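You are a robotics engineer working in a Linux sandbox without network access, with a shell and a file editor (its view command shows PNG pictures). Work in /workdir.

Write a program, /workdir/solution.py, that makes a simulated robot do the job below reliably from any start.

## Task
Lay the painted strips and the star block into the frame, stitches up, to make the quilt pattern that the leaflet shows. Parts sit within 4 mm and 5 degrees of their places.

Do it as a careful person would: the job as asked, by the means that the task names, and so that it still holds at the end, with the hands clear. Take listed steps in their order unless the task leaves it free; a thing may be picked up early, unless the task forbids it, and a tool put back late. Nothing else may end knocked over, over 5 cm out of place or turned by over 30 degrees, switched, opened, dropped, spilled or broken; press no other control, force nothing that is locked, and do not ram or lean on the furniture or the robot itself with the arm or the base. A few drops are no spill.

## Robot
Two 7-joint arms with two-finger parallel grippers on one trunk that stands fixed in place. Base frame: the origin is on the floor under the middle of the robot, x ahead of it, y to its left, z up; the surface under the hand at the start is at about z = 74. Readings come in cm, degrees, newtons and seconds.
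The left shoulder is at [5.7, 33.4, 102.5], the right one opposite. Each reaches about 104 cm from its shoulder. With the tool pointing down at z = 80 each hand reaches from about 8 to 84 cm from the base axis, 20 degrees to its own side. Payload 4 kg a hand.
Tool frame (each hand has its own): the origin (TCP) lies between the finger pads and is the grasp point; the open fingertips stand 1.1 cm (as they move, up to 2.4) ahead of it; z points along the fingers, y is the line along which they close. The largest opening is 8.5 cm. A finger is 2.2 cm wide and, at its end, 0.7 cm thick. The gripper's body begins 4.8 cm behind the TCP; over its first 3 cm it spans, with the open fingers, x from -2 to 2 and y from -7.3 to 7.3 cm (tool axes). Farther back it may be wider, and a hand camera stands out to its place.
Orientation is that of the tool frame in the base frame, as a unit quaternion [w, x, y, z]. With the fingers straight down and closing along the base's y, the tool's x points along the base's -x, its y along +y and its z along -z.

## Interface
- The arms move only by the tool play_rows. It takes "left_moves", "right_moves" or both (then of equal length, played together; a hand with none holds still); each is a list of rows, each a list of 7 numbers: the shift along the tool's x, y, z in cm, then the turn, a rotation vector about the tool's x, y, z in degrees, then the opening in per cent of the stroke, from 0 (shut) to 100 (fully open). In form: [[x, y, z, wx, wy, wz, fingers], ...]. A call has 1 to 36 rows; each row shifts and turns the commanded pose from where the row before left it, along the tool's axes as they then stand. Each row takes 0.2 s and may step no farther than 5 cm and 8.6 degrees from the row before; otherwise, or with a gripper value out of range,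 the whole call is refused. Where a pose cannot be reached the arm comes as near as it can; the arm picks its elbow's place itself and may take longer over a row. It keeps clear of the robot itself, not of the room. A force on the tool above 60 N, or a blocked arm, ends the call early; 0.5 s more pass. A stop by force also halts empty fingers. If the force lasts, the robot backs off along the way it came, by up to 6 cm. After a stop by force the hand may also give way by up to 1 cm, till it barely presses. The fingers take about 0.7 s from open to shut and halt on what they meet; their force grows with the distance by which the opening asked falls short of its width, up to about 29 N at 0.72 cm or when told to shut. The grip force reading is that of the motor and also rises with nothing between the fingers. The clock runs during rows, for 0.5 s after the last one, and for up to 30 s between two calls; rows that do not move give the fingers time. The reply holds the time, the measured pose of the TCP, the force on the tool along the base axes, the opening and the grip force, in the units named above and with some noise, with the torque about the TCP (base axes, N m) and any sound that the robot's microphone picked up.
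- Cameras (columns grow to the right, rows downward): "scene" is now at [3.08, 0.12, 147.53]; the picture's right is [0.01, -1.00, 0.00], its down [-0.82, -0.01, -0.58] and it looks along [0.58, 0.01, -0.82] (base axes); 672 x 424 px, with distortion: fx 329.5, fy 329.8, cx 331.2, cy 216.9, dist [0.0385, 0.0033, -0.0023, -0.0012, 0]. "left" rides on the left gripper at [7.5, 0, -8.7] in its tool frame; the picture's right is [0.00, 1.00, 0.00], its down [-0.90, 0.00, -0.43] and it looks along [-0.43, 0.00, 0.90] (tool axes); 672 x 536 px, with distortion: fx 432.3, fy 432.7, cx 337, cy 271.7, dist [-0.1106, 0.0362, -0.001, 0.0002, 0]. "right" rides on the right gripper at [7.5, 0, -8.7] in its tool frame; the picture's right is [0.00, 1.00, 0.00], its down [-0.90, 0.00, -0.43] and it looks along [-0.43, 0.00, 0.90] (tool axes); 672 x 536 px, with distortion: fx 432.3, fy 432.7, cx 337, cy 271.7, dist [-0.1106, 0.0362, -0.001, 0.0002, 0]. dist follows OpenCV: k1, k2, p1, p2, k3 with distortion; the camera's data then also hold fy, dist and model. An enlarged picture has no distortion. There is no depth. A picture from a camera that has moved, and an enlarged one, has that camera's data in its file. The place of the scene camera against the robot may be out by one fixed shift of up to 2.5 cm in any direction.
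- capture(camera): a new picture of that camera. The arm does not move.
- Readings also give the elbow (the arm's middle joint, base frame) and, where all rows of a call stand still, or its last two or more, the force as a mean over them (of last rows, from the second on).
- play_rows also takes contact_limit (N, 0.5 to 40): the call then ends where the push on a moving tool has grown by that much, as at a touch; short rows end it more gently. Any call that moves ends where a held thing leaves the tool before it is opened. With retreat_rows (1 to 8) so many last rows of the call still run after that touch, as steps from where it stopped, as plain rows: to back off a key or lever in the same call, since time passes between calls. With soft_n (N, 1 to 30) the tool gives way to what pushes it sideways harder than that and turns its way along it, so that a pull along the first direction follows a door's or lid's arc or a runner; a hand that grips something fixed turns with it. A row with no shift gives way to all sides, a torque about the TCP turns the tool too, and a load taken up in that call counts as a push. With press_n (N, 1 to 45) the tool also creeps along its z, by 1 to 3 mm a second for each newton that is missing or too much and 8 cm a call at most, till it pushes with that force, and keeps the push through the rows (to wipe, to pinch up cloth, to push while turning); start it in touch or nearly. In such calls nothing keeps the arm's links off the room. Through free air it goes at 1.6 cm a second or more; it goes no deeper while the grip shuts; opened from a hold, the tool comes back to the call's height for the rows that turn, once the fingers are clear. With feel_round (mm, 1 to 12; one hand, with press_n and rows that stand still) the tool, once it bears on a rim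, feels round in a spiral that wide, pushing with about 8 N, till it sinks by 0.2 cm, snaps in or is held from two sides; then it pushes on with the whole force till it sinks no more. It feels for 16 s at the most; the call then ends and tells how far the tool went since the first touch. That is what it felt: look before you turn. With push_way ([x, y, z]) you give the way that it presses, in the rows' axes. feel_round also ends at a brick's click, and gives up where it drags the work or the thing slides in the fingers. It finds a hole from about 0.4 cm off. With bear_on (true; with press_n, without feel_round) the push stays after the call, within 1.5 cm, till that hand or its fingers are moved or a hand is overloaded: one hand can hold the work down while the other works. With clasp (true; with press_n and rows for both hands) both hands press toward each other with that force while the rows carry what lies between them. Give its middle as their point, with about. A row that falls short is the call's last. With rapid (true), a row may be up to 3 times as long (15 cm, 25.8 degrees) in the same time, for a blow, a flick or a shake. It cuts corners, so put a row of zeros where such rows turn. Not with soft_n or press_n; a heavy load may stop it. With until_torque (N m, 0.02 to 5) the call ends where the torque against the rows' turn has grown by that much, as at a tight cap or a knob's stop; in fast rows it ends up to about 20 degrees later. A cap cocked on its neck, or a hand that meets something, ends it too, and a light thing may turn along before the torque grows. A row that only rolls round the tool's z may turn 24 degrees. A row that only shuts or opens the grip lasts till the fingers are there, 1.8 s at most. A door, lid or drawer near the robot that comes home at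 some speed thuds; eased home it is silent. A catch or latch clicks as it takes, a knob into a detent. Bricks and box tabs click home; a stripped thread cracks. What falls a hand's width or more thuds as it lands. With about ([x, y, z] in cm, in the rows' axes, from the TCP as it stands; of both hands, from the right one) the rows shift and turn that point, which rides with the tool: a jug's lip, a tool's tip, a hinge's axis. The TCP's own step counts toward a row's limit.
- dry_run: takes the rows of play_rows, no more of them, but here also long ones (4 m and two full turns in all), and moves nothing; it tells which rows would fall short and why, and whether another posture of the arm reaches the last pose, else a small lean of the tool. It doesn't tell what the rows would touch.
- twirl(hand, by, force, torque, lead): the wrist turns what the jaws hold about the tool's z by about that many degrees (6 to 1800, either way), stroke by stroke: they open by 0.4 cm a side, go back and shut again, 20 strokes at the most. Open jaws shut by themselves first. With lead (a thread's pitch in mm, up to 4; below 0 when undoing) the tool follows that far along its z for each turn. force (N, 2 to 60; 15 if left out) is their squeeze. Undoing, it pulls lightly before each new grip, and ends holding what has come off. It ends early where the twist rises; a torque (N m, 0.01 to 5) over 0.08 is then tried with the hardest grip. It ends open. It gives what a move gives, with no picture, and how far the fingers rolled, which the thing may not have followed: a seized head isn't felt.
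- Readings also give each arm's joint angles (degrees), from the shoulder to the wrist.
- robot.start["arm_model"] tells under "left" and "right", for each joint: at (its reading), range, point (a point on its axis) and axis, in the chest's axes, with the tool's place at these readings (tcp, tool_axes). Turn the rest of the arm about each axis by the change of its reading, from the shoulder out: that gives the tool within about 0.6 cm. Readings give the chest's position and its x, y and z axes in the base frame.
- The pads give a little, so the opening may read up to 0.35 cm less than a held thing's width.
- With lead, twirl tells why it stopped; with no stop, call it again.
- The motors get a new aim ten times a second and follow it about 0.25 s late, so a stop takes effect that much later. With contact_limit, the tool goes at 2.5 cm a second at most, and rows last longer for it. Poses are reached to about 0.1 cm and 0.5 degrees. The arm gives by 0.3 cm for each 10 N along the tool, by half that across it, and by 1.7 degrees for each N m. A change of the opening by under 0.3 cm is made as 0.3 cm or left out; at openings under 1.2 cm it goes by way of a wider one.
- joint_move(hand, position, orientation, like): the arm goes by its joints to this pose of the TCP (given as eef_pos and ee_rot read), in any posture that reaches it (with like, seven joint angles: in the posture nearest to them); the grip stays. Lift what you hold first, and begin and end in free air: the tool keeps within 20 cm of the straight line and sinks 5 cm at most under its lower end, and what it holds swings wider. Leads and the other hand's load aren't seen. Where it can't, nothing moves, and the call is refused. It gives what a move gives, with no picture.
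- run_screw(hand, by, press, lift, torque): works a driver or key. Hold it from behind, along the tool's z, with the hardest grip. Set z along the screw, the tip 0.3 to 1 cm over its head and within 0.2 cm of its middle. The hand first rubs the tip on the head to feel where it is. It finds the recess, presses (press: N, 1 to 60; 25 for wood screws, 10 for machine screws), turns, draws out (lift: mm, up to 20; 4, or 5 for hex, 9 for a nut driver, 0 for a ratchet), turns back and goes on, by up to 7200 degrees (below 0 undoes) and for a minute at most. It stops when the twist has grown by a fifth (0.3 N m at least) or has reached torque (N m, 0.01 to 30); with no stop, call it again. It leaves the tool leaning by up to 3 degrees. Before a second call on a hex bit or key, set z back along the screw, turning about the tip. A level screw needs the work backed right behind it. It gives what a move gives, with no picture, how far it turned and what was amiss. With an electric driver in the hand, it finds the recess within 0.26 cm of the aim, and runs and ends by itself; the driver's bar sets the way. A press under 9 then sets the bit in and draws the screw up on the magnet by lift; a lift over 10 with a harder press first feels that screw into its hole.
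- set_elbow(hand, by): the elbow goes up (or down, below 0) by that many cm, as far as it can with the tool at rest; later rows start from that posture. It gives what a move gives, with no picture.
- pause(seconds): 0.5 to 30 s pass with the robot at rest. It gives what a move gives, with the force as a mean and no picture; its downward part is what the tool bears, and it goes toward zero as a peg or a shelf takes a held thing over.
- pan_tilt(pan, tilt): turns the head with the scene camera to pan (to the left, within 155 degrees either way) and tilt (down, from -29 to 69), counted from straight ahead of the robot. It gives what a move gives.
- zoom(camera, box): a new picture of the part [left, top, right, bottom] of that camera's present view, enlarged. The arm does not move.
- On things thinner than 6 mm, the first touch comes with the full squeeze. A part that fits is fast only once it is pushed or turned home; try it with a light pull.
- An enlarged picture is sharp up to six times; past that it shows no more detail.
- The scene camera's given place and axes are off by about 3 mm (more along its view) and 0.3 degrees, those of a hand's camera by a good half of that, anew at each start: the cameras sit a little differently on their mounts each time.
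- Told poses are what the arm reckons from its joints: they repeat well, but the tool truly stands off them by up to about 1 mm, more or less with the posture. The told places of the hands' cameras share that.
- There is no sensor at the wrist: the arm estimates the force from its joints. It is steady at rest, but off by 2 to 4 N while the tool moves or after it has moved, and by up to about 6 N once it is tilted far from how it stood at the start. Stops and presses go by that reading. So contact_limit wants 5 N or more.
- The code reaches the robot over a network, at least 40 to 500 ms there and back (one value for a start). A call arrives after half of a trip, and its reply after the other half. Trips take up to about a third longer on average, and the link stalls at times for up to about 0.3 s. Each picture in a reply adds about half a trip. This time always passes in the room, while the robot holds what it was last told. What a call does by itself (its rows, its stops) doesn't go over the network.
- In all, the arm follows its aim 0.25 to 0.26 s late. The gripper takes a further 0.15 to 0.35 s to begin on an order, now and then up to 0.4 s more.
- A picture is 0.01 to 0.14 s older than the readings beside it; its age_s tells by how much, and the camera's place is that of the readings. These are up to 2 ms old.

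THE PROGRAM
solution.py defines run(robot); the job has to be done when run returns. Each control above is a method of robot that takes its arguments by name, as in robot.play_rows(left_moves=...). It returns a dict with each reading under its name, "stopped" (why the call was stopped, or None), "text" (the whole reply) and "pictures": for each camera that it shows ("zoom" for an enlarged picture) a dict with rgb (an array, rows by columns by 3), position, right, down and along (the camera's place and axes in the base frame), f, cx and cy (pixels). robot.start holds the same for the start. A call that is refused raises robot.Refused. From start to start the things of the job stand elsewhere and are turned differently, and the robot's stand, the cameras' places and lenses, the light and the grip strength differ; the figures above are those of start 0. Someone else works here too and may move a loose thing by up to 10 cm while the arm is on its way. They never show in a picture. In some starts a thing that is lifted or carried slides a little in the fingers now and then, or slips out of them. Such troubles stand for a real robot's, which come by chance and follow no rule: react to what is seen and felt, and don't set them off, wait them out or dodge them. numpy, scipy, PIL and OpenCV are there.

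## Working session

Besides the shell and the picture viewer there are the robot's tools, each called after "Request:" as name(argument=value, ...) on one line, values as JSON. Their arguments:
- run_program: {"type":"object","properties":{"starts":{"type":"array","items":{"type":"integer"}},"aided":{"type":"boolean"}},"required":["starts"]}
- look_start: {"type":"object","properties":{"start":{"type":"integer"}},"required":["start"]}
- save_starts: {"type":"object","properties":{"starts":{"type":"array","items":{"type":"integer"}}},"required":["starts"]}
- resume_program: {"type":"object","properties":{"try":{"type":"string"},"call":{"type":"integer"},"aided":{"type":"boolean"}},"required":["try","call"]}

Start 0 reads:
time_s: 0.0
left_eef_pos: [50.2, 33.13, 100.04]
left_ee_rot: [0.0, 0.0, 1.0, 0.0]
left_wrist_force: [0.0, 0.0, 0.0]
left_wrist_torque: [0.0, 0.0, 0.0]
left_finger_gap: 8.53
left_grasp_force: 0.1
left_joint angles: [-34.8, 29.9, -54.2, 88.6, 24.8, 74.3, 157.4]
left_elbow: [22.4, 45.4, 139.19]
right_eef_pos: [43.7, -14.48, 109.12]
right_ee_rot: [0.0, 0.002, 1.0, 0.001]
right_wrist_force: [0.0, 0.0, 0.0]
right_wrist_torque: [0.0, 0.0, 0.0]
right_finger_gap: 8.53
right_grasp_force: 0.2
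right_joint angles: [1.1, 18.0, -35.3, 80.0, 10.3, 85.1, 144.0]
right_elbow: [18.69, -33.41, 142.61]
chest position: [-0.01, -0.0, 102.49]
chest axes: [[1.0, 0.0, 0.0], [0.0, 1.0, 0.0], [0.0, 0.0, 1.0]]
head pan, tilt: [0.8, 54.7]
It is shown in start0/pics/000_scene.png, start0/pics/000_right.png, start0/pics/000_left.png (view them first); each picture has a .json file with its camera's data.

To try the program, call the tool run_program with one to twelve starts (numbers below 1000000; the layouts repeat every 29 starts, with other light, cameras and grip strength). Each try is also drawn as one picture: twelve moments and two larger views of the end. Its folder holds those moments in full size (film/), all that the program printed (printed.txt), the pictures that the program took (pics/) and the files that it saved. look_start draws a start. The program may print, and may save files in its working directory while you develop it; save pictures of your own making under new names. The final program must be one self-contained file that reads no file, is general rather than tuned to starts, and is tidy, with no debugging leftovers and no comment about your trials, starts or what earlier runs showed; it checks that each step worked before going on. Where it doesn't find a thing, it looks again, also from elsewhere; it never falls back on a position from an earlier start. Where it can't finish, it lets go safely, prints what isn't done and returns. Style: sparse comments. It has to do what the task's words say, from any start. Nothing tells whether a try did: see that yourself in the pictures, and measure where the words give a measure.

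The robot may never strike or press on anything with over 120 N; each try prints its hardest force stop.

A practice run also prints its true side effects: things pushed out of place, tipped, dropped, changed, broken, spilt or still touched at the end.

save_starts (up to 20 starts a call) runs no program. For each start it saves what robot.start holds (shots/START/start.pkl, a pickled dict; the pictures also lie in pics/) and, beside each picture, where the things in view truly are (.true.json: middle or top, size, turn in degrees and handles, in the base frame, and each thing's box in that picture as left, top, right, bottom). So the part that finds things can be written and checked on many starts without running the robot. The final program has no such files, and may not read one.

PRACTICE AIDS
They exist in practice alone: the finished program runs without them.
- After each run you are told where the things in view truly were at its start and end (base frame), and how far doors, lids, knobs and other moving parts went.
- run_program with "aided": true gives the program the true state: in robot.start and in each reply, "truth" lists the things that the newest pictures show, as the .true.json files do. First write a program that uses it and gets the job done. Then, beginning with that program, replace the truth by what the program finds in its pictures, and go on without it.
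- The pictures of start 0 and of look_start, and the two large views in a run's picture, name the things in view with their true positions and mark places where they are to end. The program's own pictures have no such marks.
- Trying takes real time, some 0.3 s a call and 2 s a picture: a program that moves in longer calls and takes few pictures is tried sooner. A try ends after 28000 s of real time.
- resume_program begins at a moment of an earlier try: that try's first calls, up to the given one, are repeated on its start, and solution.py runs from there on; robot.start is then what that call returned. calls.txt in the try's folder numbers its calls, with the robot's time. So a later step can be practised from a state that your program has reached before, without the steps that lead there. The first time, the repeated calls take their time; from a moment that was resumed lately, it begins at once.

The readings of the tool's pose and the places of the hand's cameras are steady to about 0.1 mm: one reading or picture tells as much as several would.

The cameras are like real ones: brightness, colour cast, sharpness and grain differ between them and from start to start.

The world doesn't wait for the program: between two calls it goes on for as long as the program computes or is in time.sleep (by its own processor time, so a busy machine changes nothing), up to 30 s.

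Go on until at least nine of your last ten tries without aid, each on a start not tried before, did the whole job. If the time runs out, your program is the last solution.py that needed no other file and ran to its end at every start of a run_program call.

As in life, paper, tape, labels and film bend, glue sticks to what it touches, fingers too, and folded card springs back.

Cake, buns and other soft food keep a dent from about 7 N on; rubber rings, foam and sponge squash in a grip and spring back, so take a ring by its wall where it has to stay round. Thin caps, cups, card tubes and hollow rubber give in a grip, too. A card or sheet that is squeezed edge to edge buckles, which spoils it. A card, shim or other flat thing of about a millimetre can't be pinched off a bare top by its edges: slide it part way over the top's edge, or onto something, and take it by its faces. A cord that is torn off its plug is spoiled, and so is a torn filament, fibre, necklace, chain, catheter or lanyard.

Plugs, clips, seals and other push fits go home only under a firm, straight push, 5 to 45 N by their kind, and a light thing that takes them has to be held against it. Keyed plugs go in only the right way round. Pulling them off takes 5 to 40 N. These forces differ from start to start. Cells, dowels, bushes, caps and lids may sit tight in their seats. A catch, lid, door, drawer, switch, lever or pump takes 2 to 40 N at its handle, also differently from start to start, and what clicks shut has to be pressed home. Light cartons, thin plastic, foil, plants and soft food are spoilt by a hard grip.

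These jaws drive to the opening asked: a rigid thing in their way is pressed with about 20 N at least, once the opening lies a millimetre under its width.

```bash
cd /workdir; ls -laR . | head -60; cat start0/pics/*.json; nproc; python3 -c "import cv2, scipy, numpy; print(cv2.__version__, scipy.__version__, numpy.__version__)"
```

```text
.:
total 16
drwxr-xr-x  4 agent agent 4096 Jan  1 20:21 .
drwxr-xr-x 22 root  root  4096 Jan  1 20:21 ..
drwxr-xr-x  2 agent agent 4096 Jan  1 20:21 pics
drwxr-xr-x  3 agent agent 4096 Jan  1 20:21 start0

./pics:
total 8
drwxr-xr-x 2 agent agent 4096 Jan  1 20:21 .
drwxr-xr-x 4 agent agent 4096 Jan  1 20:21 ..

./start0:
total 12
drwxr-xr-x 3 agent agent 4096 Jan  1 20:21 .
drwxr-xr-x 4 agent agent 4096 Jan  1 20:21 ..
drwxr-xr-x 2 agent agent 4096 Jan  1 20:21 pics

./start0/pics:
total 1252
drwxr-xr-x 2 agent agent   4096 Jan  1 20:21 .
drwxr-xr-x 3 agent agent   4096 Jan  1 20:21 ..
-rw-r--r-- 1 agent agent    269 Jan  1  1970 000_left.json
-rw-r--r-- 1 agent agent 427600 Jan  1  1970 000_left.png
-rw-r--r-- 1 agent agent    272 Jan  1  1970 000_right.json
-rw-r--r-- 1 agent agent 445967 Jan  1  1970 000_right.png
-rw-r--r-- 1 agent agent    271 Jan  1  1970 000_scene.json
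-rw-r--r-- 1 agent agent 383335 Jan  1  1970 000_scene.png
{"position": [42.71, 33.24, 108.75], "right": [-0.0001, 1.0, 0.0002], "down": [0.9023, -0.0, 0.4311], "along": [0.4311, 0.0003, -0.9023], "f": 432.3, "cx": 337.0, "cy": 271.7, "fy": 432.7, "dist": [-0.1106, 0.0362, -0.001, 0.0002, 0], "model": "radial", "age_s": 0.038}{"position": [36.16, -14.45, 117.73], "right": [0.0024, 1.0, 0.0015], "down": [0.9023, -0.0029, 0.4311], "along": [0.4311, 0.0003, -0.9023], "f": 432.3, "cx": 337.0, "cy": 271.7, "fy": 432.7, "dist": [-0.1106, 0.0362, -0.001, 0.0002, 0], "model": "radial", "age_s": 0.025}{"position": [3.08, 0.12, 147.53], "right": [0.0135, -0.9999, 0.0], "down": [-0.8164, -0.011, -0.5774], "along": [0.5774, 0.0078, -0.8164], "f": 329.5, "cx": 331.2, "cy": 216.9, "fy": 329.8, "dist": [0.0385, 0.0033, -0.0023, -0.0012, 0], "model": "radial", "age_s": 0.05}2
4.12.0 1.16.1 2.3.5
```

View /workdir/start0/pics/000_scene.png

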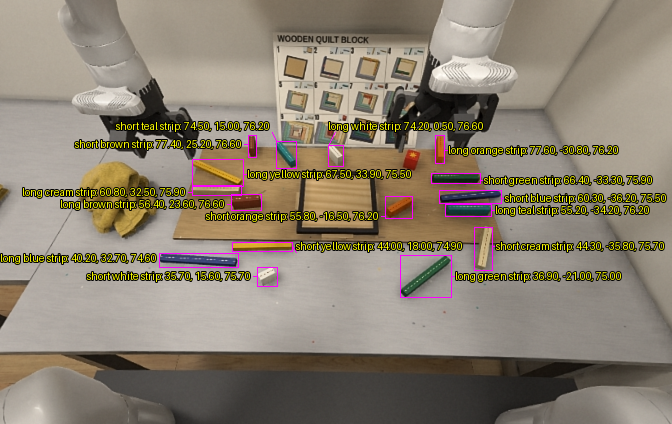

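View /workdir/start0/pics/000_right.png

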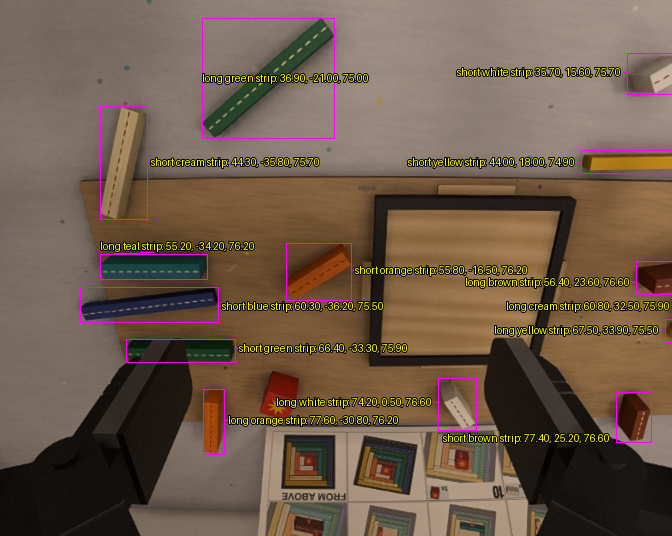

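View /workdir/start0/pics/000_left.png

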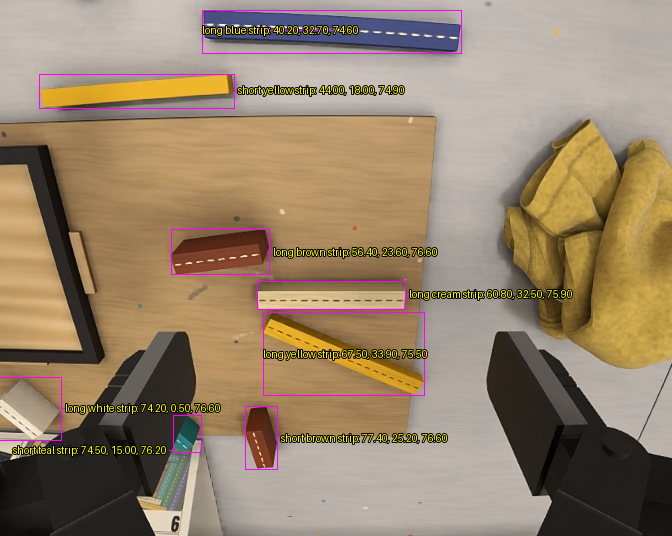

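Request:
save_starts(starts=[0,1,2,3,4,5,6,7,8,9,10,11,12,13,14])

```text
shots/0: start.pkl, pics/000_scene.true.json, pics/000_right.true.json, pics/000_left.true.json
shots/1: start.pkl, pics/000_scene.true.json, pics/000_right.true.json, pics/000_left.true.json
shots/2: start.pkl, pics/000_scene.true.json, pics/000_right.true.json, pics/000_left.true.json
shots/3: start.pkl, pics/000_scene.true.json, pics/000_right.true.json, pics/000_left.true.json
shots/4: start.pkl, pics/000_scene.true.json, pics/000_right.true.json, pics/000_left.true.json
shots/5: start.pkl, pics/000_scene.true.json, pics/000_right.true.json, pics/000_left.true.json
shots/6: start.pkl, pics/000_scene.true.json, pics/000_right.true.json, pics/000_left.true.json
shots/7: start.pkl, pics/000_scene.true.json, pics/000_right.true.json, pics/000_left.true.json
shots/8: start.pkl, pics/000_scene.true.json, pics/000_right.true.json, pics/000_left.true.json
shots/9: start.pkl, pics/000_scene.true.json, pics/000_right.true.json, pics/000_left.true.json
shots/10: start.pkl, pics/000_scene.true.json, pics/000_right.true.json, pics/000_left.true.json
shots/11: start.pkl, pics/000_scene.true.json, pics/000_right.true.json, pics/000_left.true.json
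shots/12: start.pkl, pics/000_scene.true.json, pics/000_right.true.json, pics/000_left.true.json
shots/13: start.pkl, pics/000_scene.true.json, pics/000_right.true.json, pics/000_left.true.json
shots/14: start.pkl, pics/000_scene.true.json, pics/000_right.true.json, pics/000_left.true.json
```

```bash
cd /workdir; ls -la shots/0 shots/0/pics; cat shots/0/pics/000_scene.true.json; python3 -c "
import pickle
d=pickle.load(open('shots/0/start.pkl','rb'))
for k,v in d.items():
    if k=='pictures':
        for c,p in v.items(): print(c,{a:(b if a!='rgb' else b.shape) for a,b in p.items()})
    else: print(k,v)
"
```

```text
shots/0:
total 2964
drwxr-xr-x  3 agent agent    4096 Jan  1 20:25 .
drwxr-xr-x 17 agent agent    4096 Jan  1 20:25 ..
drwxr-xr-x  2 agent agent    4096 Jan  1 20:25 pics
-rw-r--r--  1 agent agent 3020989 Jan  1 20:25 start.pkl

shots/0/pics:
total 1256
drwxr-xr-x 2 agent agent   4096 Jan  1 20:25 .
drwxr-xr-x 3 agent agent   4096 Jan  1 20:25 ..
-rw-r--r-- 1 agent agent    269 Jan  1  1970 000_left.json
-rw-r--r-- 1 agent agent 437792 Jan  1  1970 000_left.png
-rw-r--r-- 1 agent agent   2480 Jan  1  1970 000_left.true.json
-rw-r--r-- 1 agent agent    272 Jan  1  1970 000_right.json
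-rw-r--r-- 1 agent agent 439182 Jan  1  1970 000_right.png
-rw-r--r-- 1 agent agent   2656 Jan  1  1970 000_right.true.json
-rw-r--r-- 1 agent agent    271 Jan  1  1970 000_scene.json
-rw-r--r-- 1 agent agent 369638 Jan  1  1970 000_scene.png
-rw-r--r-- 1 agent agent   2718 Jan  1  1970 000_scene.true.json
{"time_s": 0.0, "things": [{"name": "short white strip", "centre": [35.7, 15.6, 75.7], "size": [3.6, 1.8, 3.4], "yaw": -58.0, "tilt": 0, "foot_top_z": [74.0, 77.4], "box": [257, 267, 277, 286]}, {"name": "long white strip", "centre": [74.2, 0.5, 76.6], "size": [5.4, 1.8, 3.4], "yaw": 33.0, "tilt": 0, "foot_top_z": [74.9, 78.3], "box": [328, 145, 343, 166]}, {"name": "short brown strip", "centre": [77.4, 25.2, 76.6], "size": [5.4, 1.8, 3.4], "yaw": 8.0, "tilt": 0, "foot_top_z": [74.9, 78.3], "box": [248, 135, 256, 157]}, {"name": "short orange strip", "centre": [55.8, -16.5, 76.2], "size": [7.2, 1.8, 2.7], "yaw": 124.0, "tilt": 0, "foot_top_z": [74.9, 77.6], "box": [385, 196, 412, 218]}, {"name": "long brown strip", "centre": [56.4, 23.6, 76.6], "size": [7.2, 1.8, 3.4], "yaw": -82.0, "tilt": 0, "foot_top_z": [74.9, 78.3], "box": [231, 194, 261, 210]}, {"name": "long orange strip", "centre": [77.6, -30.8, 76.2], "size": [9.0, 1.8, 2.7], "yaw": 171.0, "tilt": 0, "foot_top_z": [74.9, 77.6], "box": [435, 135, 444, 163]}, {"name": "short teal strip", "centre": [74.5, 15.0, 76.2], "size": [9.0, 1.8, 2.7], "yaw": 34.0, "tilt": 0, "foot_top_z": [74.9, 77.6], "box": [276, 141, 296, 168]}, {"name": "short cream strip", "centre": [44.3, -35.8, 75.7], "size": [10.8, 1.8, 2.0], "yaw": 160.0, "tilt": 7, "foot_top_z": [74.0, 77.4], "box": [474, 227, 492, 270]}, {"name": "long teal strip", "centre": [55.2, -34.2, 76.2], "size": [10.8, 1.8, 2.7], "yaw": -90.0, "tilt": 0, "foot_top_z": [74.9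, 77.6], "box": [445, 204, 491, 216]}, {"name": "long cream strip", "centre": [60.8, 32.5, 75.9], "size": [12.6, 1.8, 2.0], "yaw": -90.0, "tilt": 0, "foot_top_z": [74.9, 76.9], "box": [192, 185, 241, 195]}, {"name": "short green strip", "centre": [66.4, -33.3, 75.9], "size": [12.6, 1.8, 2.0], "yaw": -90.0, "tilt": 0, "foot_top_z": [74.9, 76.9], "box": [431, 173, 480, 183]}, {"name": "short yellow strip", "centre": [44.0, 18.0, 74.9], "size": [14.4, 1.8, 1.3], "yaw": -88.0, "tilt": 90, "foot_top_z": [74.0, 75.8], "box": [232, 242, 292, 251]}, {"name": "long green strip", "centre": [36.9, -21.0, 75.0], "size": [14.4, 1.8, 2.0], "yaw": -52.0, "tilt": 0, "foot_top_z": [74.0, 76.0], "box": [400, 255, 451, 297]}, {"name": "long yellow strip", "centre": [67.5, 33.9, 75.5], "size": [16.2, 1.8, 1.3], "yaw": -117.0, "tilt": 0, "foot_top_z": [74.9, 76.2], "box": [192, 159, 243, 186]}, {"name": "short blue strip", "centre": [60.3, -36.2, 75.5], "size": [16.2, 1.8, 1.3], "yaw": 98.0, "tilt": 0, "foot_top_z": [74.9, 76.2], "box": [439, 190, 501, 203]}, {"name": "long blue strip", "centre": [40.2, 32.7, 74.6], "size": [18.0, 1.8, 1.3], "yaw": 87.0, "tilt": 0, "foot_top_z": [74.0, 75.3], "box": [159, 253, 238, 267]}]}stopped None
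text time_s: 0.0
left_eef_pos: [50.2, 33.13, 100.04]
left_ee_rot: [0.0, 0.0, 1.0, 0.0]
left_wrist_force: [0.0, 0.0, 0.0]
left_wrist_torque: [0.0, 0.0, 0.0]
left_finger_gap: 8.53
left_grasp_force: 0.1
left_joint angles: [-34.8, 29.9, -54.2, 88.6, 24.8, 74.3, 157.4]
left_elbow: [22.4, 45.4, 139.19]
right_eef_pos: [43.7, -14.48, 109.12]
right_ee_rot: [0.0, 0.002, 1.0, 0.001]
right_wrist_force: [0.0, 0.0, 0.0]
right_wrist_torque: [0.0, 0.0, 0.0]
right_finger_gap: 8.53
right_grasp_force: 0.2
right_joint angles: [1.1, 18.0, -35.3, 80.0, 10.3, 85.1, 144.0]
right_elbow: [18.69, -33.41, 142.61]
chest position: [-0.01, -0.0, 102.49]
chest axes: [[1.0, 0.0, 0.0], [0.0, 1.0, 0.0], [0.0, 0.0, 1.0]]
head pan, tilt: [0.8, 54.7]
time_s 0.0
left_eef_pos [50.2, 33.13, 100.04]
left_ee_rot [0.0, 0.0, 1.0, 0.0]
left_wrist_force [0.0, 0.0, 0.0]
left_wrist_torque [0.0, 0.0, 0.0]
left_finger_gap 8.53
left_grasp_force 0.1
left_joint angles [-34.8, 29.9, -54.2, 88.6, 24.8, 74.3, 157.4]
left_elbow [22.4, 45.4, 139.19]
right_eef_pos [43.7, -14.48, 109.12]
right_ee_rot [0.0, 0.002, 1.0, 0.001]
right_wrist_force [0.0, 0.0, 0.0]
right_wrist_torque [0.0, 0.0, 0.0]
right_finger_gap 8.53
right_grasp_force 0.2
right_joint angles [1.1, 18.0, -35.3, 80.0, 10.3, 85.1, 144.0]
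right_elbow [18.69, -33.41, 142.61]
chest position [-0.01, -0.0, 102.49]
chest axes [[1.0, 0.0, 0.0], [0.0, 1.0, 0.0], [0.0, 0.0, 1.0]]
head pan, tilt [0.8, 54.7]
scene {'position': array([3.0800e+00, 1.2000e-01, 1.4753e+02]), 'right': array([ 0.0135, -0.9999,  0.    ]), 'down': array([-0.8164, -0.011 , -0.5774]), 'along': array([ 0.5774,  0.0078, -0.8164]), 'f': 329.5, 'cx': 331.2, 'cy': 216.9, 'fy': 329.8, 'dist': array([ 0.0385,  0.0033, -0.0023, -0.0012,  0.    ]), 'model': 'radial', 'age_s': 0.05, 'rgb': (424, 672, 3)}
right {'position': array([ 36.16, -14.45, 117.73]), 'right': array([0.0024, 1.    , 0.0015]), 'down': array([ 0.9023, -0.0029,  0.4311]), 'along': array([ 4.311e-01,  3.000e-04, -9.023e-01]), 'f': 432.3, 'cx': 337.0, 'cy': 271.7, 'fy': 432.7, 'dist': array([-0.1106,  0.0362, -0.001 ,  0.0002,  0.    ]), 'model': 'radial', 'age_s': 0.025, 'rgb': (536, 672, 3)}
left {'position': array([ 42.71,  33.24, 108.75]), 'right': array([-1.e-04,  1.e+00,  2.e-04]), 'down': array([ 0.9023, -0.    ,  0.4311]), 'along': array([ 4.311e-01,  3.000e-04, -9.023e-01]), 'f': 432.3, 'cx': 337.0, 'cy': 271.7, 'fy': 432.7, 'dist': array([-0.1106,  0.0362, -0.001 ,  0.0002,  0.    ]), 'model': 'radial', 'age_s': 0.038, 'rgb': (536, 672, 3)}
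arm_model {'left': {'at': [-34.79, 29.88, -54.19, 88.6, 24.81, 74.3, 157.42], 'range': [[-175.0, 175.0], [-126.0, 126.0], [-175.0, 175.0], [2.0, 145.0], [-175.0, 175.0], [-117.0, 117.0], [-175.0, 175.0]], 'point': [[6.0, 33.0, -12.84], [5.69, 33.44, 0.0], [13.94, 39.95, 18.24], [22.39, 45.36, 36.74], [40.76, 37.1, 31.37], [50.18, 33.17, 28.51], [50.18, 33.15, 11.76]], 'axis': [[0.0, 0.0, -1.0], [-0.5706, 0.8212, 0.0], [0.4091, 0.2843, 0.8671], [0.2436, 0.8817, -0.404], [0.8891, -0.3695, -0.2702], [0.3837, 0.9234, 0.0], [0.0004, -0.0001, -1.0]], 'slides': [False, False, False, False, False, False, False], 'tcp': [50.18, 33.15, -2.44], 'tool_axes': [[-1.0, -0.0002, -0.0004], [-0.0002, 1.0, -0.0001], [0.0004, -0.0001, -1.0]]}, 'right': {'at': [1.07, 18.02, -35.29, 80.03, 10.31, 85.09, 143.95], 'range': [[-175.0, 175.0], [-126.0, 126.0], [-175.0, 175.0], [2.0, 145.0], [-175.0, 175.0], [-117.0, 117.0], [-175.0, 175.0]], 'point': [[6.0, -33.0, -12.84], [6.01, -33.54, 0.0], [12.53, -34.05, 20.01], [18.68, -33.42, 40.13], [35.14, -20.73, 38.48], [43.68, -14.52, 37.59], [43.69, -14.49, 20.85]], 'axis': [[0.0, 0.0, 1.0], [-0.0187, 0.9998, 0.0], [-0.3094, -0.0058, -0.9509], [-0.5646, 0.8058, 0.1788], [-0.8072, -0.5843, 0.0842], [-0.5863, 0.8101, 0.0004], [-0.0009, -0.0011, 1.0]], 'slides': [False, False, False, False, False, False, False], 'tcp': [43.7, -14.47, 6.64], 'tool_axes': [[-1.0, 0.0026, -0.0009], [0.0026, 1.0, 0.0011], [0.0009, 0.0011, -1.0]]}}
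```

Request:
save_starts(starts=[15,16,17,18,19,20,21,22,23,24,25,26,27,28])

```text
shots/15: start.pkl, pics/000_scene.true.json, pics/000_right.true.json, pics/000_left.true.json
shots/16: start.pkl, pics/000_scene.true.json, pics/000_right.true.json, pics/000_left.true.json
shots/17: start.pkl, pics/000_scene.true.json, pics/000_right.true.json, pics/000_left.true.json
shots/18: start.pkl, pics/000_scene.true.json, pics/000_right.true.json, pics/000_left.true.json
shots/19: start.pkl, pics/000_scene.true.json, pics/000_right.true.json, pics/000_left.true.json
shots/20: start.pkl, pics/000_scene.true.json, pics/000_right.true.json, pics/000_left.true.json
shots/21: start.pkl, pics/000_scene.true.json, pics/000_right.true.json, pics/000_left.true.json
shots/22: start.pkl, pics/000_scene.true.json, pics/000_right.true.json, pics/000_left.true.json
shots/23: start.pkl, pics/000_scene.true.json, pics/000_right.true.json, pics/000_left.true.json
shots/24: start.pkl, pics/000_scene.true.json, pics/000_right.true.json, pics/000_left.true.json
shots/25: start.pkl, pics/000_scene.true.json, pics/000_right.true.json, pics/000_left.true.json
shots/26: start.pkl, pics/000_scene.true.json, pics/000_right.true.json, pics/000_left.true.json
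shots/27: start.pkl, pics/000_scene.true.json, pics/000_right.true.json, pics/000_left.true.json
shots/28: start.pkl, pics/000_scene.true.json, pics/000_right.true.json, pics/000_left.true.json
```

```bash
cd /workdir; cat > dev_mont.py <<'E'
import cv2, numpy as np
for g in range(5):
    ims=[]
    for s in range(g*6,g*6+6):
        im=cv2.imread(f'shots/{min(s,28)}/pics/000_scene.png'); cv2.putText(im,str(s),(5,25),0,0.8,(0,0,255),2); ims.append(im)
    cv2.imwrite(f'/tmp/m{g}.png',np.vstack([np.hstack(ims[i:i+2]) for i in (0,2,4)]))
E
python3 dev_mont.py
python3 - <<'E'
import json
for s in range(29):
    T={}
    for c in ('scene','left','right'):
        for t in json.load(open(f'/workdir/shots/{s}/pics/000_{c}.true.json'))['things']: T[t['name']]=t
    print(s,len(T),[(t['name'],t['tilt'],t['foot_top_z']) for t in T.values() if t['tilt']!=0], [n for n in T if 'strip' not in n])
E
```

```text
0 16 [('short cream strip', 7, [74.0, 77.4]), ('short yellow strip', 90, [74.0, 75.8])] []
1 16 [('short white strip', 90, [74.0, 75.8]), ('short orange strip', 90, [74.0, 75.8])] []
2 16 [] []
3 16 [('long green strip', 8, [74.0, 77.8])] []
4 16 [('short green strip', 13, [74.0, 77.5]), ('long green strip', 5, [74.0, 77.3])] []
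5 16 [('short green strip', 7, [74.0, 77.5]), ('long green strip', 5, [74.0, 77.2])] []
6 16 [('short orange strip', 9, [74.0, 77.8])] []
7 16 [('long brown strip', 90, [74.0, 75.8]), ('short cream strip', 5, [74.0, 76.9])] []
8 16 [('short green strip', 11, [74.0, 77.6])] []
9 16 [('long green strip', 6, [74.0, 77.2])] []
10 16 [('long teal strip', 9, [74.0, 78.0]), ('short green strip', 90, [74.0, 75.8]), ('long green strip', 8, [74.0, 77.7])] []
11 16 [('long teal strip', 8, [74.0, 78.2]), ('long yellow strip', 10, [74.0, 76.8])] []
12 16 [('short cream strip', 90, [74.0, 75.8]), ('short yellow strip', 7, [74.0, 76.4])] []
13 16 [('short green strip', 15, [74.0, 77.7]), ('short yellow strip', 90, [74.0, 75.8])] []
14 16 [('long green strip', 8, [74.0, 77.7])] []
15 16 [] []
16 16 [('short yellow strip', 5, [74.0, 76.3])] []
17 16 [] []
18 16 [('short orange strip', 8, [74.0, 77.6]), ('short cream strip', 8, [74.0, 77.5]), ('long blue strip', 9, [74.0, 76.5])] []
19 16 [('long green strip', 9, [74.0, 77.5])] []
20 16 [('short orange strip', 13, [74.0, 78.3])] []
21 16 [('long green strip', 90, [74.0, 75.8])] []
22 16 [('long teal strip', 12, [74.0, 77.8]), ('long green strip', 7, [74.0, 77.7])] []
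23 16 [('long teal strip', 90, [74.0, 75.8]), ('short green strip', 12, [74.0, 77.8])] []
24 16 [('short white strip', 90, [74.0, 75.8]), ('long teal strip', 6, [74.0, 77.7]), ('short green strip', 8, [74.0, 77.7]), ('long green strip', 8, [74.0, 77.4]), ('long blue strip', 6, [74.0, 76.7])] []
25 16 [('long green strip', 7, [74.0, 77.7]), ('long blue strip', 4, [74.0, 76.6])] []
26 16 [('short yellow strip', 5, [74.0, 76.3]), ('long green strip', 5, [74.0, 77.2])] []
27 16 [('short orange strip', 8, [74.0, 77.7]), ('long green strip', 4, [74.0, 77.0]), ('short blue strip', 14, [74.0, 77.0]), ('long blue strip', 6, [74.0, 76.6])] []
28 16 [('long teal strip', 5, [74.0, 77.7])] []
```

View /tmp/m0.png

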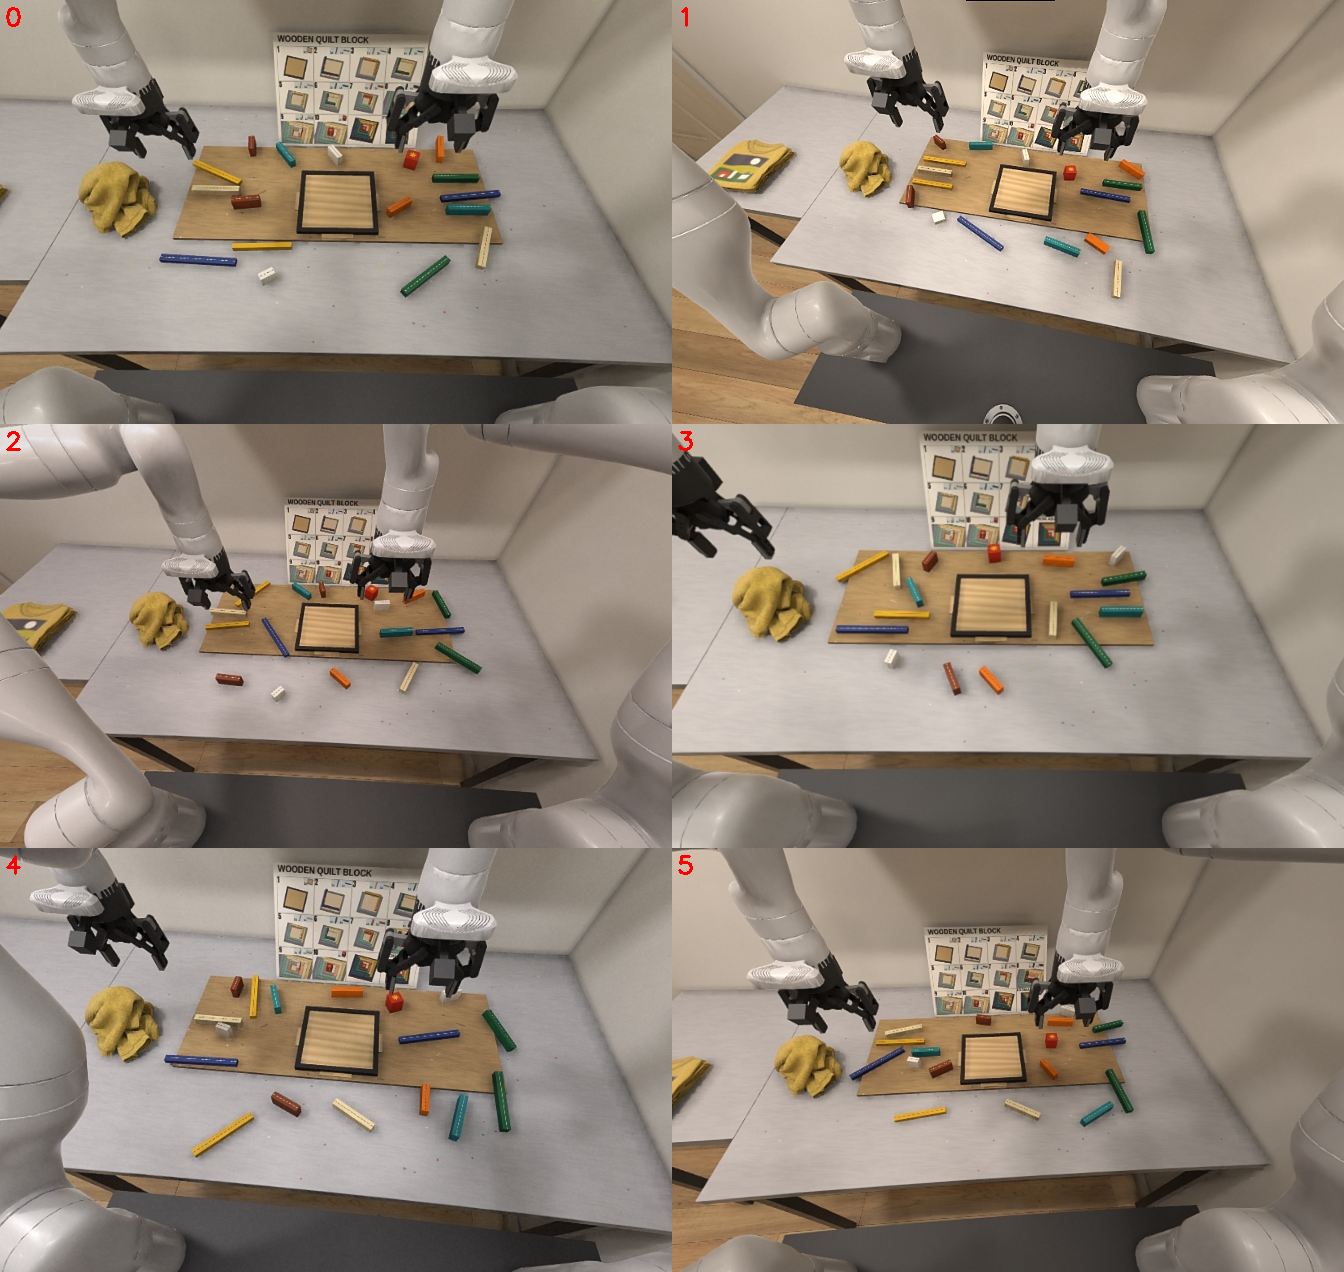

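```bash
cd /workdir; cat > solution.py <<'E'
import numpy as np, cv2
from scipy.spatial.transform import Rotation as Rot
def pose(r,h):
    q=r[h+'_ee_rot']; return np.array(r[h+'_eef_pos'],float), Rot.from_quat([q[1],q[2],q[3],q[0]])
def rows(p0,R0,p1,R1,g,n=None):
    d=np.linalg.norm(p1-p0); rv=(R0.inv()*R1).as_rotvec(degrees=True)
    if n is None: n=int(max(1,np.ceil(d/4),np.ceil(np.linalg.norm(rv)/8)))
    out=[];R=R0
    for i in range(n):
        out.append([*R.inv().apply((p1-p0)/n),*(rv/n),g]); R=R*Rot.from_rotvec(rv/n,degrees=True)
    return [[float(v) for v in r] for r in out]
def run(robot):
    r=robot.start
    D=Rot.from_quat([0,1,0,0])
    pl,Rl=pose(r,'left');pr,Rr=pose(r,'right')
    r=robot.play_rows(left_moves=rows(pl,Rl,np.array([45,42,105.]),D,100,10),right_moves=rows(pr,Rr,np.array([45,-42,105.]),D,100,10))
    print(r['text']); print(r.keys(), r['pictures'].keys())
    r=robot.capture(camera='scene')
    print(r['text']); print(r.keys())
    for box in ([270,28,440,150],[270,28,355,90],[350,28,440,90],[270,85,355,150],[350,85,440,150],[385,115,430,150],[285,160,390,245]):
        r=robot.zoom(camera='scene',box=box)
        print({a:(b if a!='rgb' else b.shape) for a,b in r['pictures']['zoom'].items()})
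    print(r['text'])
    pr,Rr=pose(robot.pause(seconds=0.5),'right')
    r=robot.play_rows(right_moves=rows(pr,Rr,np.array([55,0,95.]),D,100))
    print(r['text'])
    r=robot.capture(camera='right')
    r=robot.zoom(camera='right',box=[168,50,504,318])
    print({a:(b if a!='rgb' else b.shape) for a,b in r['pictures']['zoom'].items()})
E
```

```text
(no output)
```

Request:
run_program(starts=[0], aided=true)

```text
start 0: the program ran to its end; ended at 8 s after 13 calls; force stops 0; side effects: none; picture: runs/003_start0/film.png
truly, at the start (base frame, cm): short white strip middle [35.7, 15.6, 75.7], turned -58.0 degrees; long white strip middle [74.2, 0.5, 76.6], turned 33.0 degrees; short brown strip middle [77.4, 25.2, 76.6], turned 8.0 degrees; short orange strip middle [55.8, -16.5, 76.2], turned 124.0 degrees; long brown strip middle [56.4, 23.6, 76.6], turned -82.0 degrees; long orange strip middle [77.6, -30.8, 76.2], turned 171.0 degrees; short teal strip middle [74.5, 15.0, 76.2], turned 34.0 degrees; short cream strip middle [44.3, -35.8, 75.7], turned 160.0 degrees; long teal strip middle [55.2, -34.2, 76.2], turned -90.0 degrees; long cream strip middle [60.8, 32.5, 75.9], turned -90.0 degrees; short green strip middle [66.4, -33.3, 75.9], turned -90.0 degrees; short yellow strip middle [44.0, 18.0, 74.9], turned -88.0 degrees; long green strip middle [36.9, -21.0, 75.0], turned -52.0 degrees; long yellow strip middle [67.5, 33.9, 75.5], turned -117.0 degrees; short blue strip middle [60.3, -36.2, 75.5], turned 98.0 degrees; long blue strip middle [40.2, 32.7, 74.6], turned 87.0 degrees
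truly, at the end (base frame, cm): short white strip middle [35.7, 15.6, 75.7], turned -58.0 degrees; long white strip middle [74.2, 0.5, 76.6], turned 33.0 degrees; short brown strip middle [77.4, 25.2, 76.6], turned 8.0 degrees; short orange strip middle [55.8, -16.5, 76.2], turned 124.0 degrees; long brown strip middle [56.4, 23.6, 76.6], turned -82.0 degrees; long orange strip middle [77.6, -30.8, 76.2], turned 171.0 degrees; short teal strip middle [74.5, 15.0, 76.2], turned 34.0 degrees; short cream strip middle [44.3, -35.8, 75.7], turned 160.0 degrees; long teal strip middle [55.2, -34.2, 76.2], turned -90.0 degrees; long cream strip middle [60.8, 32.5, 75.9], turned -90.0 degrees; short green strip middle [66.4, -33.3, 75.9], turned -90.0 degrees; short yellow strip middle [44.0, 18.0, 74.9], turned -88.0 degrees; long green strip middle [36.9, -21.0, 75.0], turned -52.0 degrees; long yellow strip middle [67.5, 33.9, 75.5], turned -117.0 degrees; short blue strip middle [60.3, -36.2, 75.5], turned 98.0 degrees; long blue strip middle [40.2, 32.7, 74.6], turned 87.0 degrees
.048, 'rgb': (422, 672, 3)}
{'position': array([3.0800e+00, 1.2000e-01, 1.4753e+02]), 'right': array([ 0.0135, -0.9999,  0.    ]), 'down': array([-0.8164, -0.011 , -0.5774]), 'along': array([ 0.5774,  0.0078, -0.8164]), 'f': 2302.8, 'cx': -105.5, 'cy': 1297.7, 'age_s': 0.041, 'rgb': (422, 672, 3)}
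{'position': array([3.0800e+00, 1.2000e-01, 1.4753e+02]), 'right': array([ 0.0135, -0.9999,  0.    ]), 'down': array([-0.8164, -0.011 , -0.5774]), 'along': array([ 0.5774,  0.0078, -0.8164]), 'f': 2172.0, 'cx': 458.3, 'cy': 860.7, 'age_s': 0.035, 'rgb': (422, 672, 3)}
{'position': array([3.0800e+00, 1.2000e-01, 1.4753e+02]), 'right': array([ 0.0135, -0.9999,  0.    ]), 'down': array([-0.8164, -0.011 , -0.5774]), 'along': array([ 0.5774,  0.0078, -0.8164]), 'f': 2166.5, 'cx': -81.2, 'cy': 858.5, 'age_s': 0.038, 'rgb': (422, 672, 3)}
{'position': array([3.0800e+00, 1.2000e-01, 1.4753e+02]), 'right': array([ 0.0135, -0.9999,  0.    ]), 'down': array([-0.8164, -0.011 , -0.5774]), 'along': array([ 0.5774,  0.0078, -0.8164]), 'f': 4000.5, 'cx': -586.0, 'cy': 1227.8, 'age_s': 0.032, 'rgb': (422, 672, 3)}
{'position': array([3.0800e+00, 1.2000e-01, 1.4753e+02]), 'right': array([ 0.0135, -0.9999,  0.    ]), 'down': array([-0.8164, -0.011 , -0.5774]), 'along': array([ 0.5774,  0.0078, -0.8164]), 'f': 1641.4, 'cx': 304.5, 'cy': 282.5, 'age_s': 0.035, 'rgb': (422, 672, 3)}
4.98 times; it has an f, cx and cy of its own
time_s: 8.1
left_eef_pos: [44.97, 42.02, 105.0]
left_ee_rot: [0.0, 0.0, 1.0, 0.0]
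left_wrist_force: [0.7, 0.5, -0.3]
left_wrist_torque: [-0.06, 0.24, -0.21]
left_finger_gap: 8.53
left_grasp_force: 0.0
left_joint angles: [-57.2, 24.6, -64.9, 89.4, 22.5, 80.3, 170.4]
left_elbow: [14.38, 47.8, 140.99]
right_eef_pos: [54.75, 0.05, 94.82]
right_ee_rot: [-0.002, -0.001, 1.0, -0.002]
right_wrist_force: [-2.1, -1.2, -0.2]
right_wrist_torque: [-0.01, -0.26, -0.02]
right_finger_gap: 8.53
right_grasp_force: 0.0
right_joint angles: [15.7, 49.5, -44.0, 60.2, 32.3, 81.6, 126.9]
right_elbow: [36.7, -25.12, 130.2]
right joints allow a turn about the tool's z of: [340.0, -60.0]
chest position: [-0.01, -0.0, 102.49]
chest axes: [[1.0, 0.0, 0.0], [0.0, 1.0, 0.0], [0.0, 0.0, 1.0]]
head pan, tilt: [0.8, 54.7]
{'position': array([4.7190e+01, 2.0000e-02, 1.0351e+02]), 'right': array([-3.6e-03,  1.0e+00, -8.0e-04]), 'down': array([0.9033, 0.0036, 0.429 ]), 'along': array([ 4.290e-01,  9.000e-04, -9.033e-01]), 'f': 828.7, 'cx': 338.1, 'cy': 444.9, 'age_s': 0.023, 'rgb': (538, 672, 3)}
```

```bash
cd /workdir; ls -R runs/003_start0; cat runs/003_start0/calls.txt; head -60 runs/003_start0/printed.txt
```

```text
runs/003_start0:
calls.txt
film
film.png
pics
printed.txt
solution.py

runs/003_start0/film:
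00_0s.png
01_0s.png
02_3s.png
03_3s.png
04_3s.png
05_3s.png
06_8s.png
07_8s.png
08_8s.png
09_8s.png
10_8s.png
11_8s.png

runs/003_start0/pics:
000_left.json
000_left.png
000_right.json
000_right.png
000_scene.json
000_scene.png
002_scene.json
002_scene.png
003_zoom.json
003_zoom.png
004_zoom.json
004_zoom.png
005_zoom.json
005_zoom.png
006_zoom.json
006_zoom.png
007_zoom.json
007_zoom.png
008_zoom.json
008_zoom.png
009_zoom.json
009_zoom.png
013_right.json
013_right.png
014_zoom.json
014_zoom.png
1 2.6 s play_rows
2 2.7 s capture
3 2.9 s zoom
4 3.1 s zoom
5 3.2 s zoom
6 3.4 s zoom
7 3.5 s zoom
8 3.7 s zoom
9 3.9 s zoom
10 5.0 s pause
11 8.1 s play_rows
12 8.2 s capture
13 8.3 s zoom
time_s: 2.6
left_eef_pos: [44.96, 42.07, 105.01]
left_ee_rot: [0.001, 0.0, 1.0, -0.001]
left_wrist_force: [1.3, 0.8, 0.1]
left_wrist_torque: [-0.09, 0.35, -0.22]
left_finger_gap: 8.53
left_grasp_force: 0.0
left_joint angles: [-57.4, 24.6, -65.0, 89.4, 22.5, 80.3, 170.5]
left_elbow: [14.4, 47.8, 141.0]
right_eef_pos: [45.0, -42.0, 105.04]
right_ee_rot: [0.001, 0.001, 1.0, 0.002]
right_wrist_force: [0.4, 0.2, -1.0]
right_wrist_torque: [-0.08, 0.25, -0.1]
right_finger_gap: 8.53
right_grasp_force: 0.0
right_joint angles: [-52.7, 21.1, -55.5, 89.5, 17.4, 78.6, 175.4]
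right_elbow: [14.22, -45.1, 141.89]
left joints allow a turn about the tool's z of: [40.0, -360.0]
right joints allow a turn about the tool's z of: [360.0, -40.0]
chest position: [-0.01, -0.0, 102.49]
chest axes: [[1.0, 0.0, 0.0], [0.0, 1.0, 0.0], [0.0, 0.0, 1.0]]
head pan, tilt: [0.8, 54.7]
dict_keys(['stopped', 'text', 'time_s', 'left_eef_pos', 'left_ee_rot', 'left_wrist_force', 'left_wrist_torque', 'left_finger_gap', 'left_grasp_force', 'left_joint angles', 'left_elbow', 'right_eef_pos', 'right_ee_rot', 'right_wrist_force', 'right_wrist_torque', 'right_finger_gap', 'right_grasp_force', 'right_joint angles', 'right_elbow', "left joints allow a turn about the tool's z of", "right joints allow a turn about the tool's z of", 'chest position', 'chest axes', 'head pan, tilt', 'truth', 'pictures']) dict_keys([])
taken
dict_keys(['stopped', 'text', 'taken', 'truth', 'pictures'])
{'position': array([3.0800e+00, 1.2000e-01, 1.4753e+02]), 'right': array([ 0.0135, -0.9999,  0.    ]), 'down': array([-0.8164, -0.011 , -0.5774]), 'along': array([ 0.5774,  0.0078, -0.8164]), 'f': 1167.0, 'cx': 252.2, 'cy': 657.3, 'age_s': 0.044, 'rgb': (422, 672, 3)}
{'position': array([3.0800e+00, 1.2000e-01, 1.4753e+02]), 'right': array([ 0.0135, -0.9999,  0.    ]), 'down': array([-0.8164, -0.011 , -0.5774]), 'along': array([ 0.5774,  0.0078, -0.8164]), 'f': 2315.2, 'cx': 465.5, 'cy': 1304.1, 'age_s': 0.048, 'rgb': (422, 672, 3)}
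{'position': array([3.0800e+00, 1.2000e-01, 1.4753e+02]), 'right': array([ 0.0135, -0.9999,  0.    ]), 'down': array([-0.8164, -0.011 , -0.5774]), 'along': array([ 0.5774,  0.0078, -0.8164]), 'f': 2302.8, 'cx': -105.5, 'cy': 1297.7, 'age_s': 0.041, 'rgb': (422, 672, 3)}
{'position': array([3.0800e+00, 1.2000e-01, 1.4753e+02]), 'right': array([ 0.0135, -0.9999,  0.    ]), 'down': array([-0.8164, -0.011 , -0.5774]), 'along': array([ 0.5774,  0.0078, -0.8164]), 'f': 2172.0, 'cx': 458.3, 'cy': 860.7, 'age_s': 0.035, 'rgb': (422, 672, 3)}
{'position': array([3.0800e+00, 1.2000e-01, 1.4753e+02]), 'right': array([ 0.0135, -0.9999,  0.    ]), 'down': array([-0.8164, -0.011 , -0.5774]), 'along': array([ 0.5774,  0.0078, -0.8164]), 'f': 2166.5, 'cx': -81.2, 'cy': 858.5, 'age_s': 0.038, 'rgb': (422, 672, 3)}
{'position': array([3.0800e+00, 1.2000e-01, 1.4753e+02]), 'right': array([ 0.0135, -0.9999,  0.    ]), 'down': array([-0.8164, -0.011 , -0.5774]), 'along': array([ 0.5774,  0.0078, -0.8164]), 'f': 4000.5, 'cx': -586.0, 'cy': 1227.8, 'age_s': 0.032, 'rgb': (422, 672, 3)}
{'position': array([3.0800e+00, 1.2000e-01, 1.4753e+02]), 'right': array([ 0.0135, -0.9999,  0.    ]), 'down': array([-0.8164, -0.011 , -0.5774]), 'along': array([ 0.5774,  0.0078, -0.8164]), 'f': 1641.4, 'cx': 304.5, 'cy': 282.5, 'age_s': 0.035, 'rgb': (422, 672, 3)}
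4.98 times; it has an f, cx and cy of its own
time_s: 8.1
left_eef_pos: [44.97, 42.02, 105.0]
left_ee_rot: [0.0, 0.0, 1.0, 0.0]
left_wrist_force: [0.7, 0.5, -0.3]
left_wrist_torque: [-0.06, 0.24, -0.21]
left_finger_gap: 8.53
left_grasp_force: 0.0
left_joint angles: [-57.2, 24.6, -64.9, 89.4, 22.5, 80.3, 170.4]
left_elbow: [14.38, 47.8, 140.99]
right_eef_pos: [54.75, 0.05, 94.82]
right_ee_rot: [-0.002, -0.001, 1.0, -0.002]
right_wrist_force: [-2.1, -1.2, -0.2]
right_wrist_torque: [-0.01, -0.26, -0.02]
right_finger_gap: 8.53
right_grasp_force: 0.0
right_joint angles: [15.7, 49.5, -44.0, 60.2, 32.3, 81.6, 126.9]
right_elbow: [36.7, -25.12, 130.2]
right joints allow a turn about the tool's z of: [340.0, -60.0]
chest position: [-0.01, -0.0, 102.49]
chest axes: [[1.0, 0.0, 0.0], [0.0, 1.0, 0.0], [0.0, 0.0, 1.0]]
head pan, tilt: [0.8, 54.7]
{'position': array([4.7190e+01, 2.0000e-02, 1.0351e+02]), 'right': array([-3.6e-03,  1.0e+00, -8.0e-04]), 'down': array([0.9033, 0.0036, 0.429 ]), 'along': array([ 4.290e-01,  9.000e-04, -9.033e-01]), 'f': 828.7, 'cx': 338.1, 'cy': 444.9, 'age_s': 0.023, 'rgb': (538, 672, 3)}
```

View /workdir/runs/003_start0/film.png

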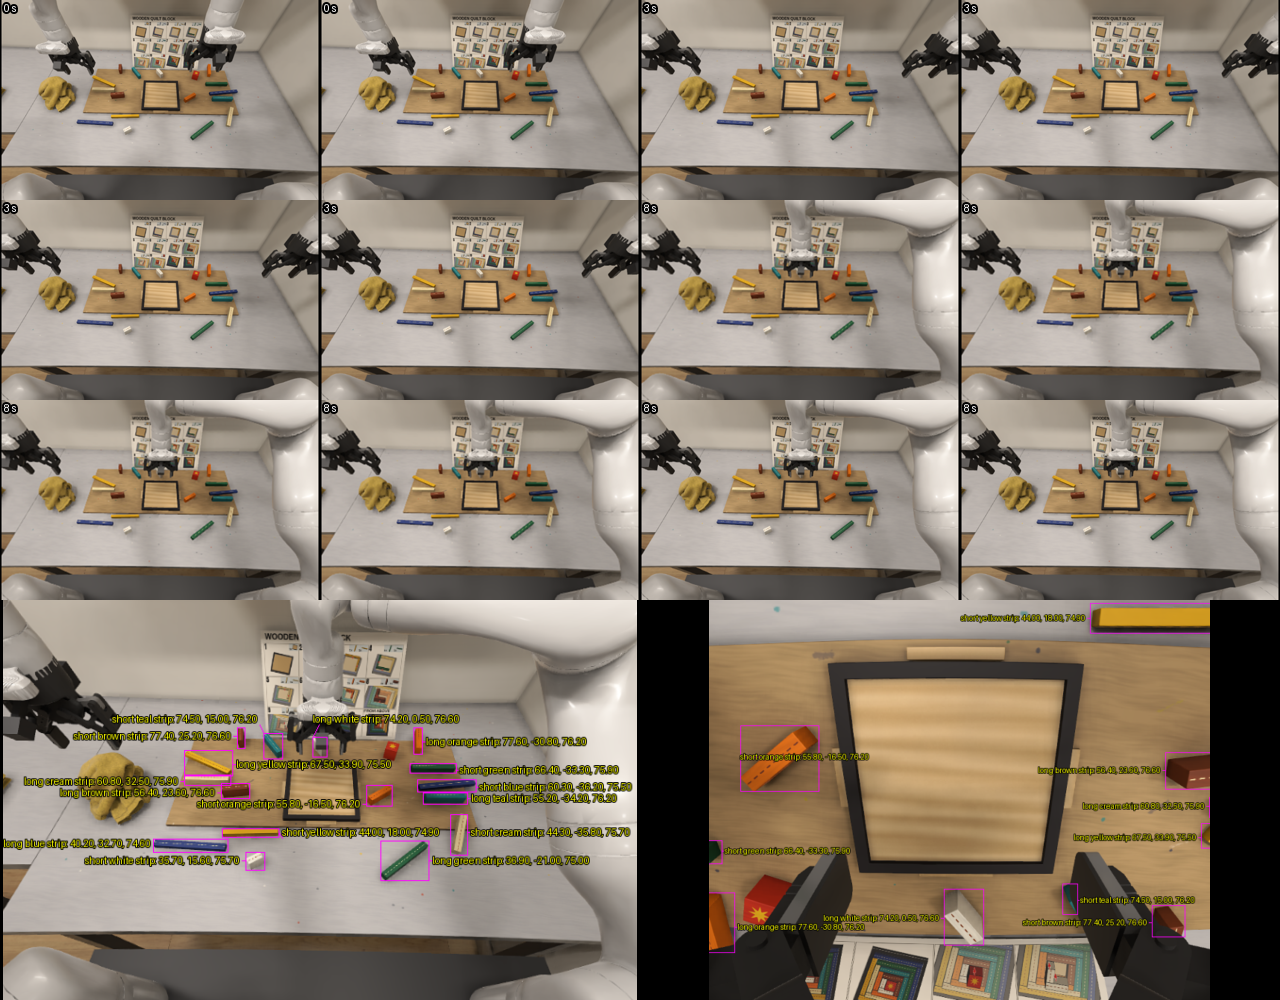

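```bash
cd /workdir/runs/003_start0/pics; python3 -c "
import cv2,numpy as np
I=[cv2.imread(f'00{i}_zoom.png') for i in range(3,10)]
cv2.imwrite('/tmp/a.png',np.vstack([np.hstack(I[1:3]),np.hstack(I[3:5]),np.hstack(I[5:7])]))
"
```

```text
(no output)
```

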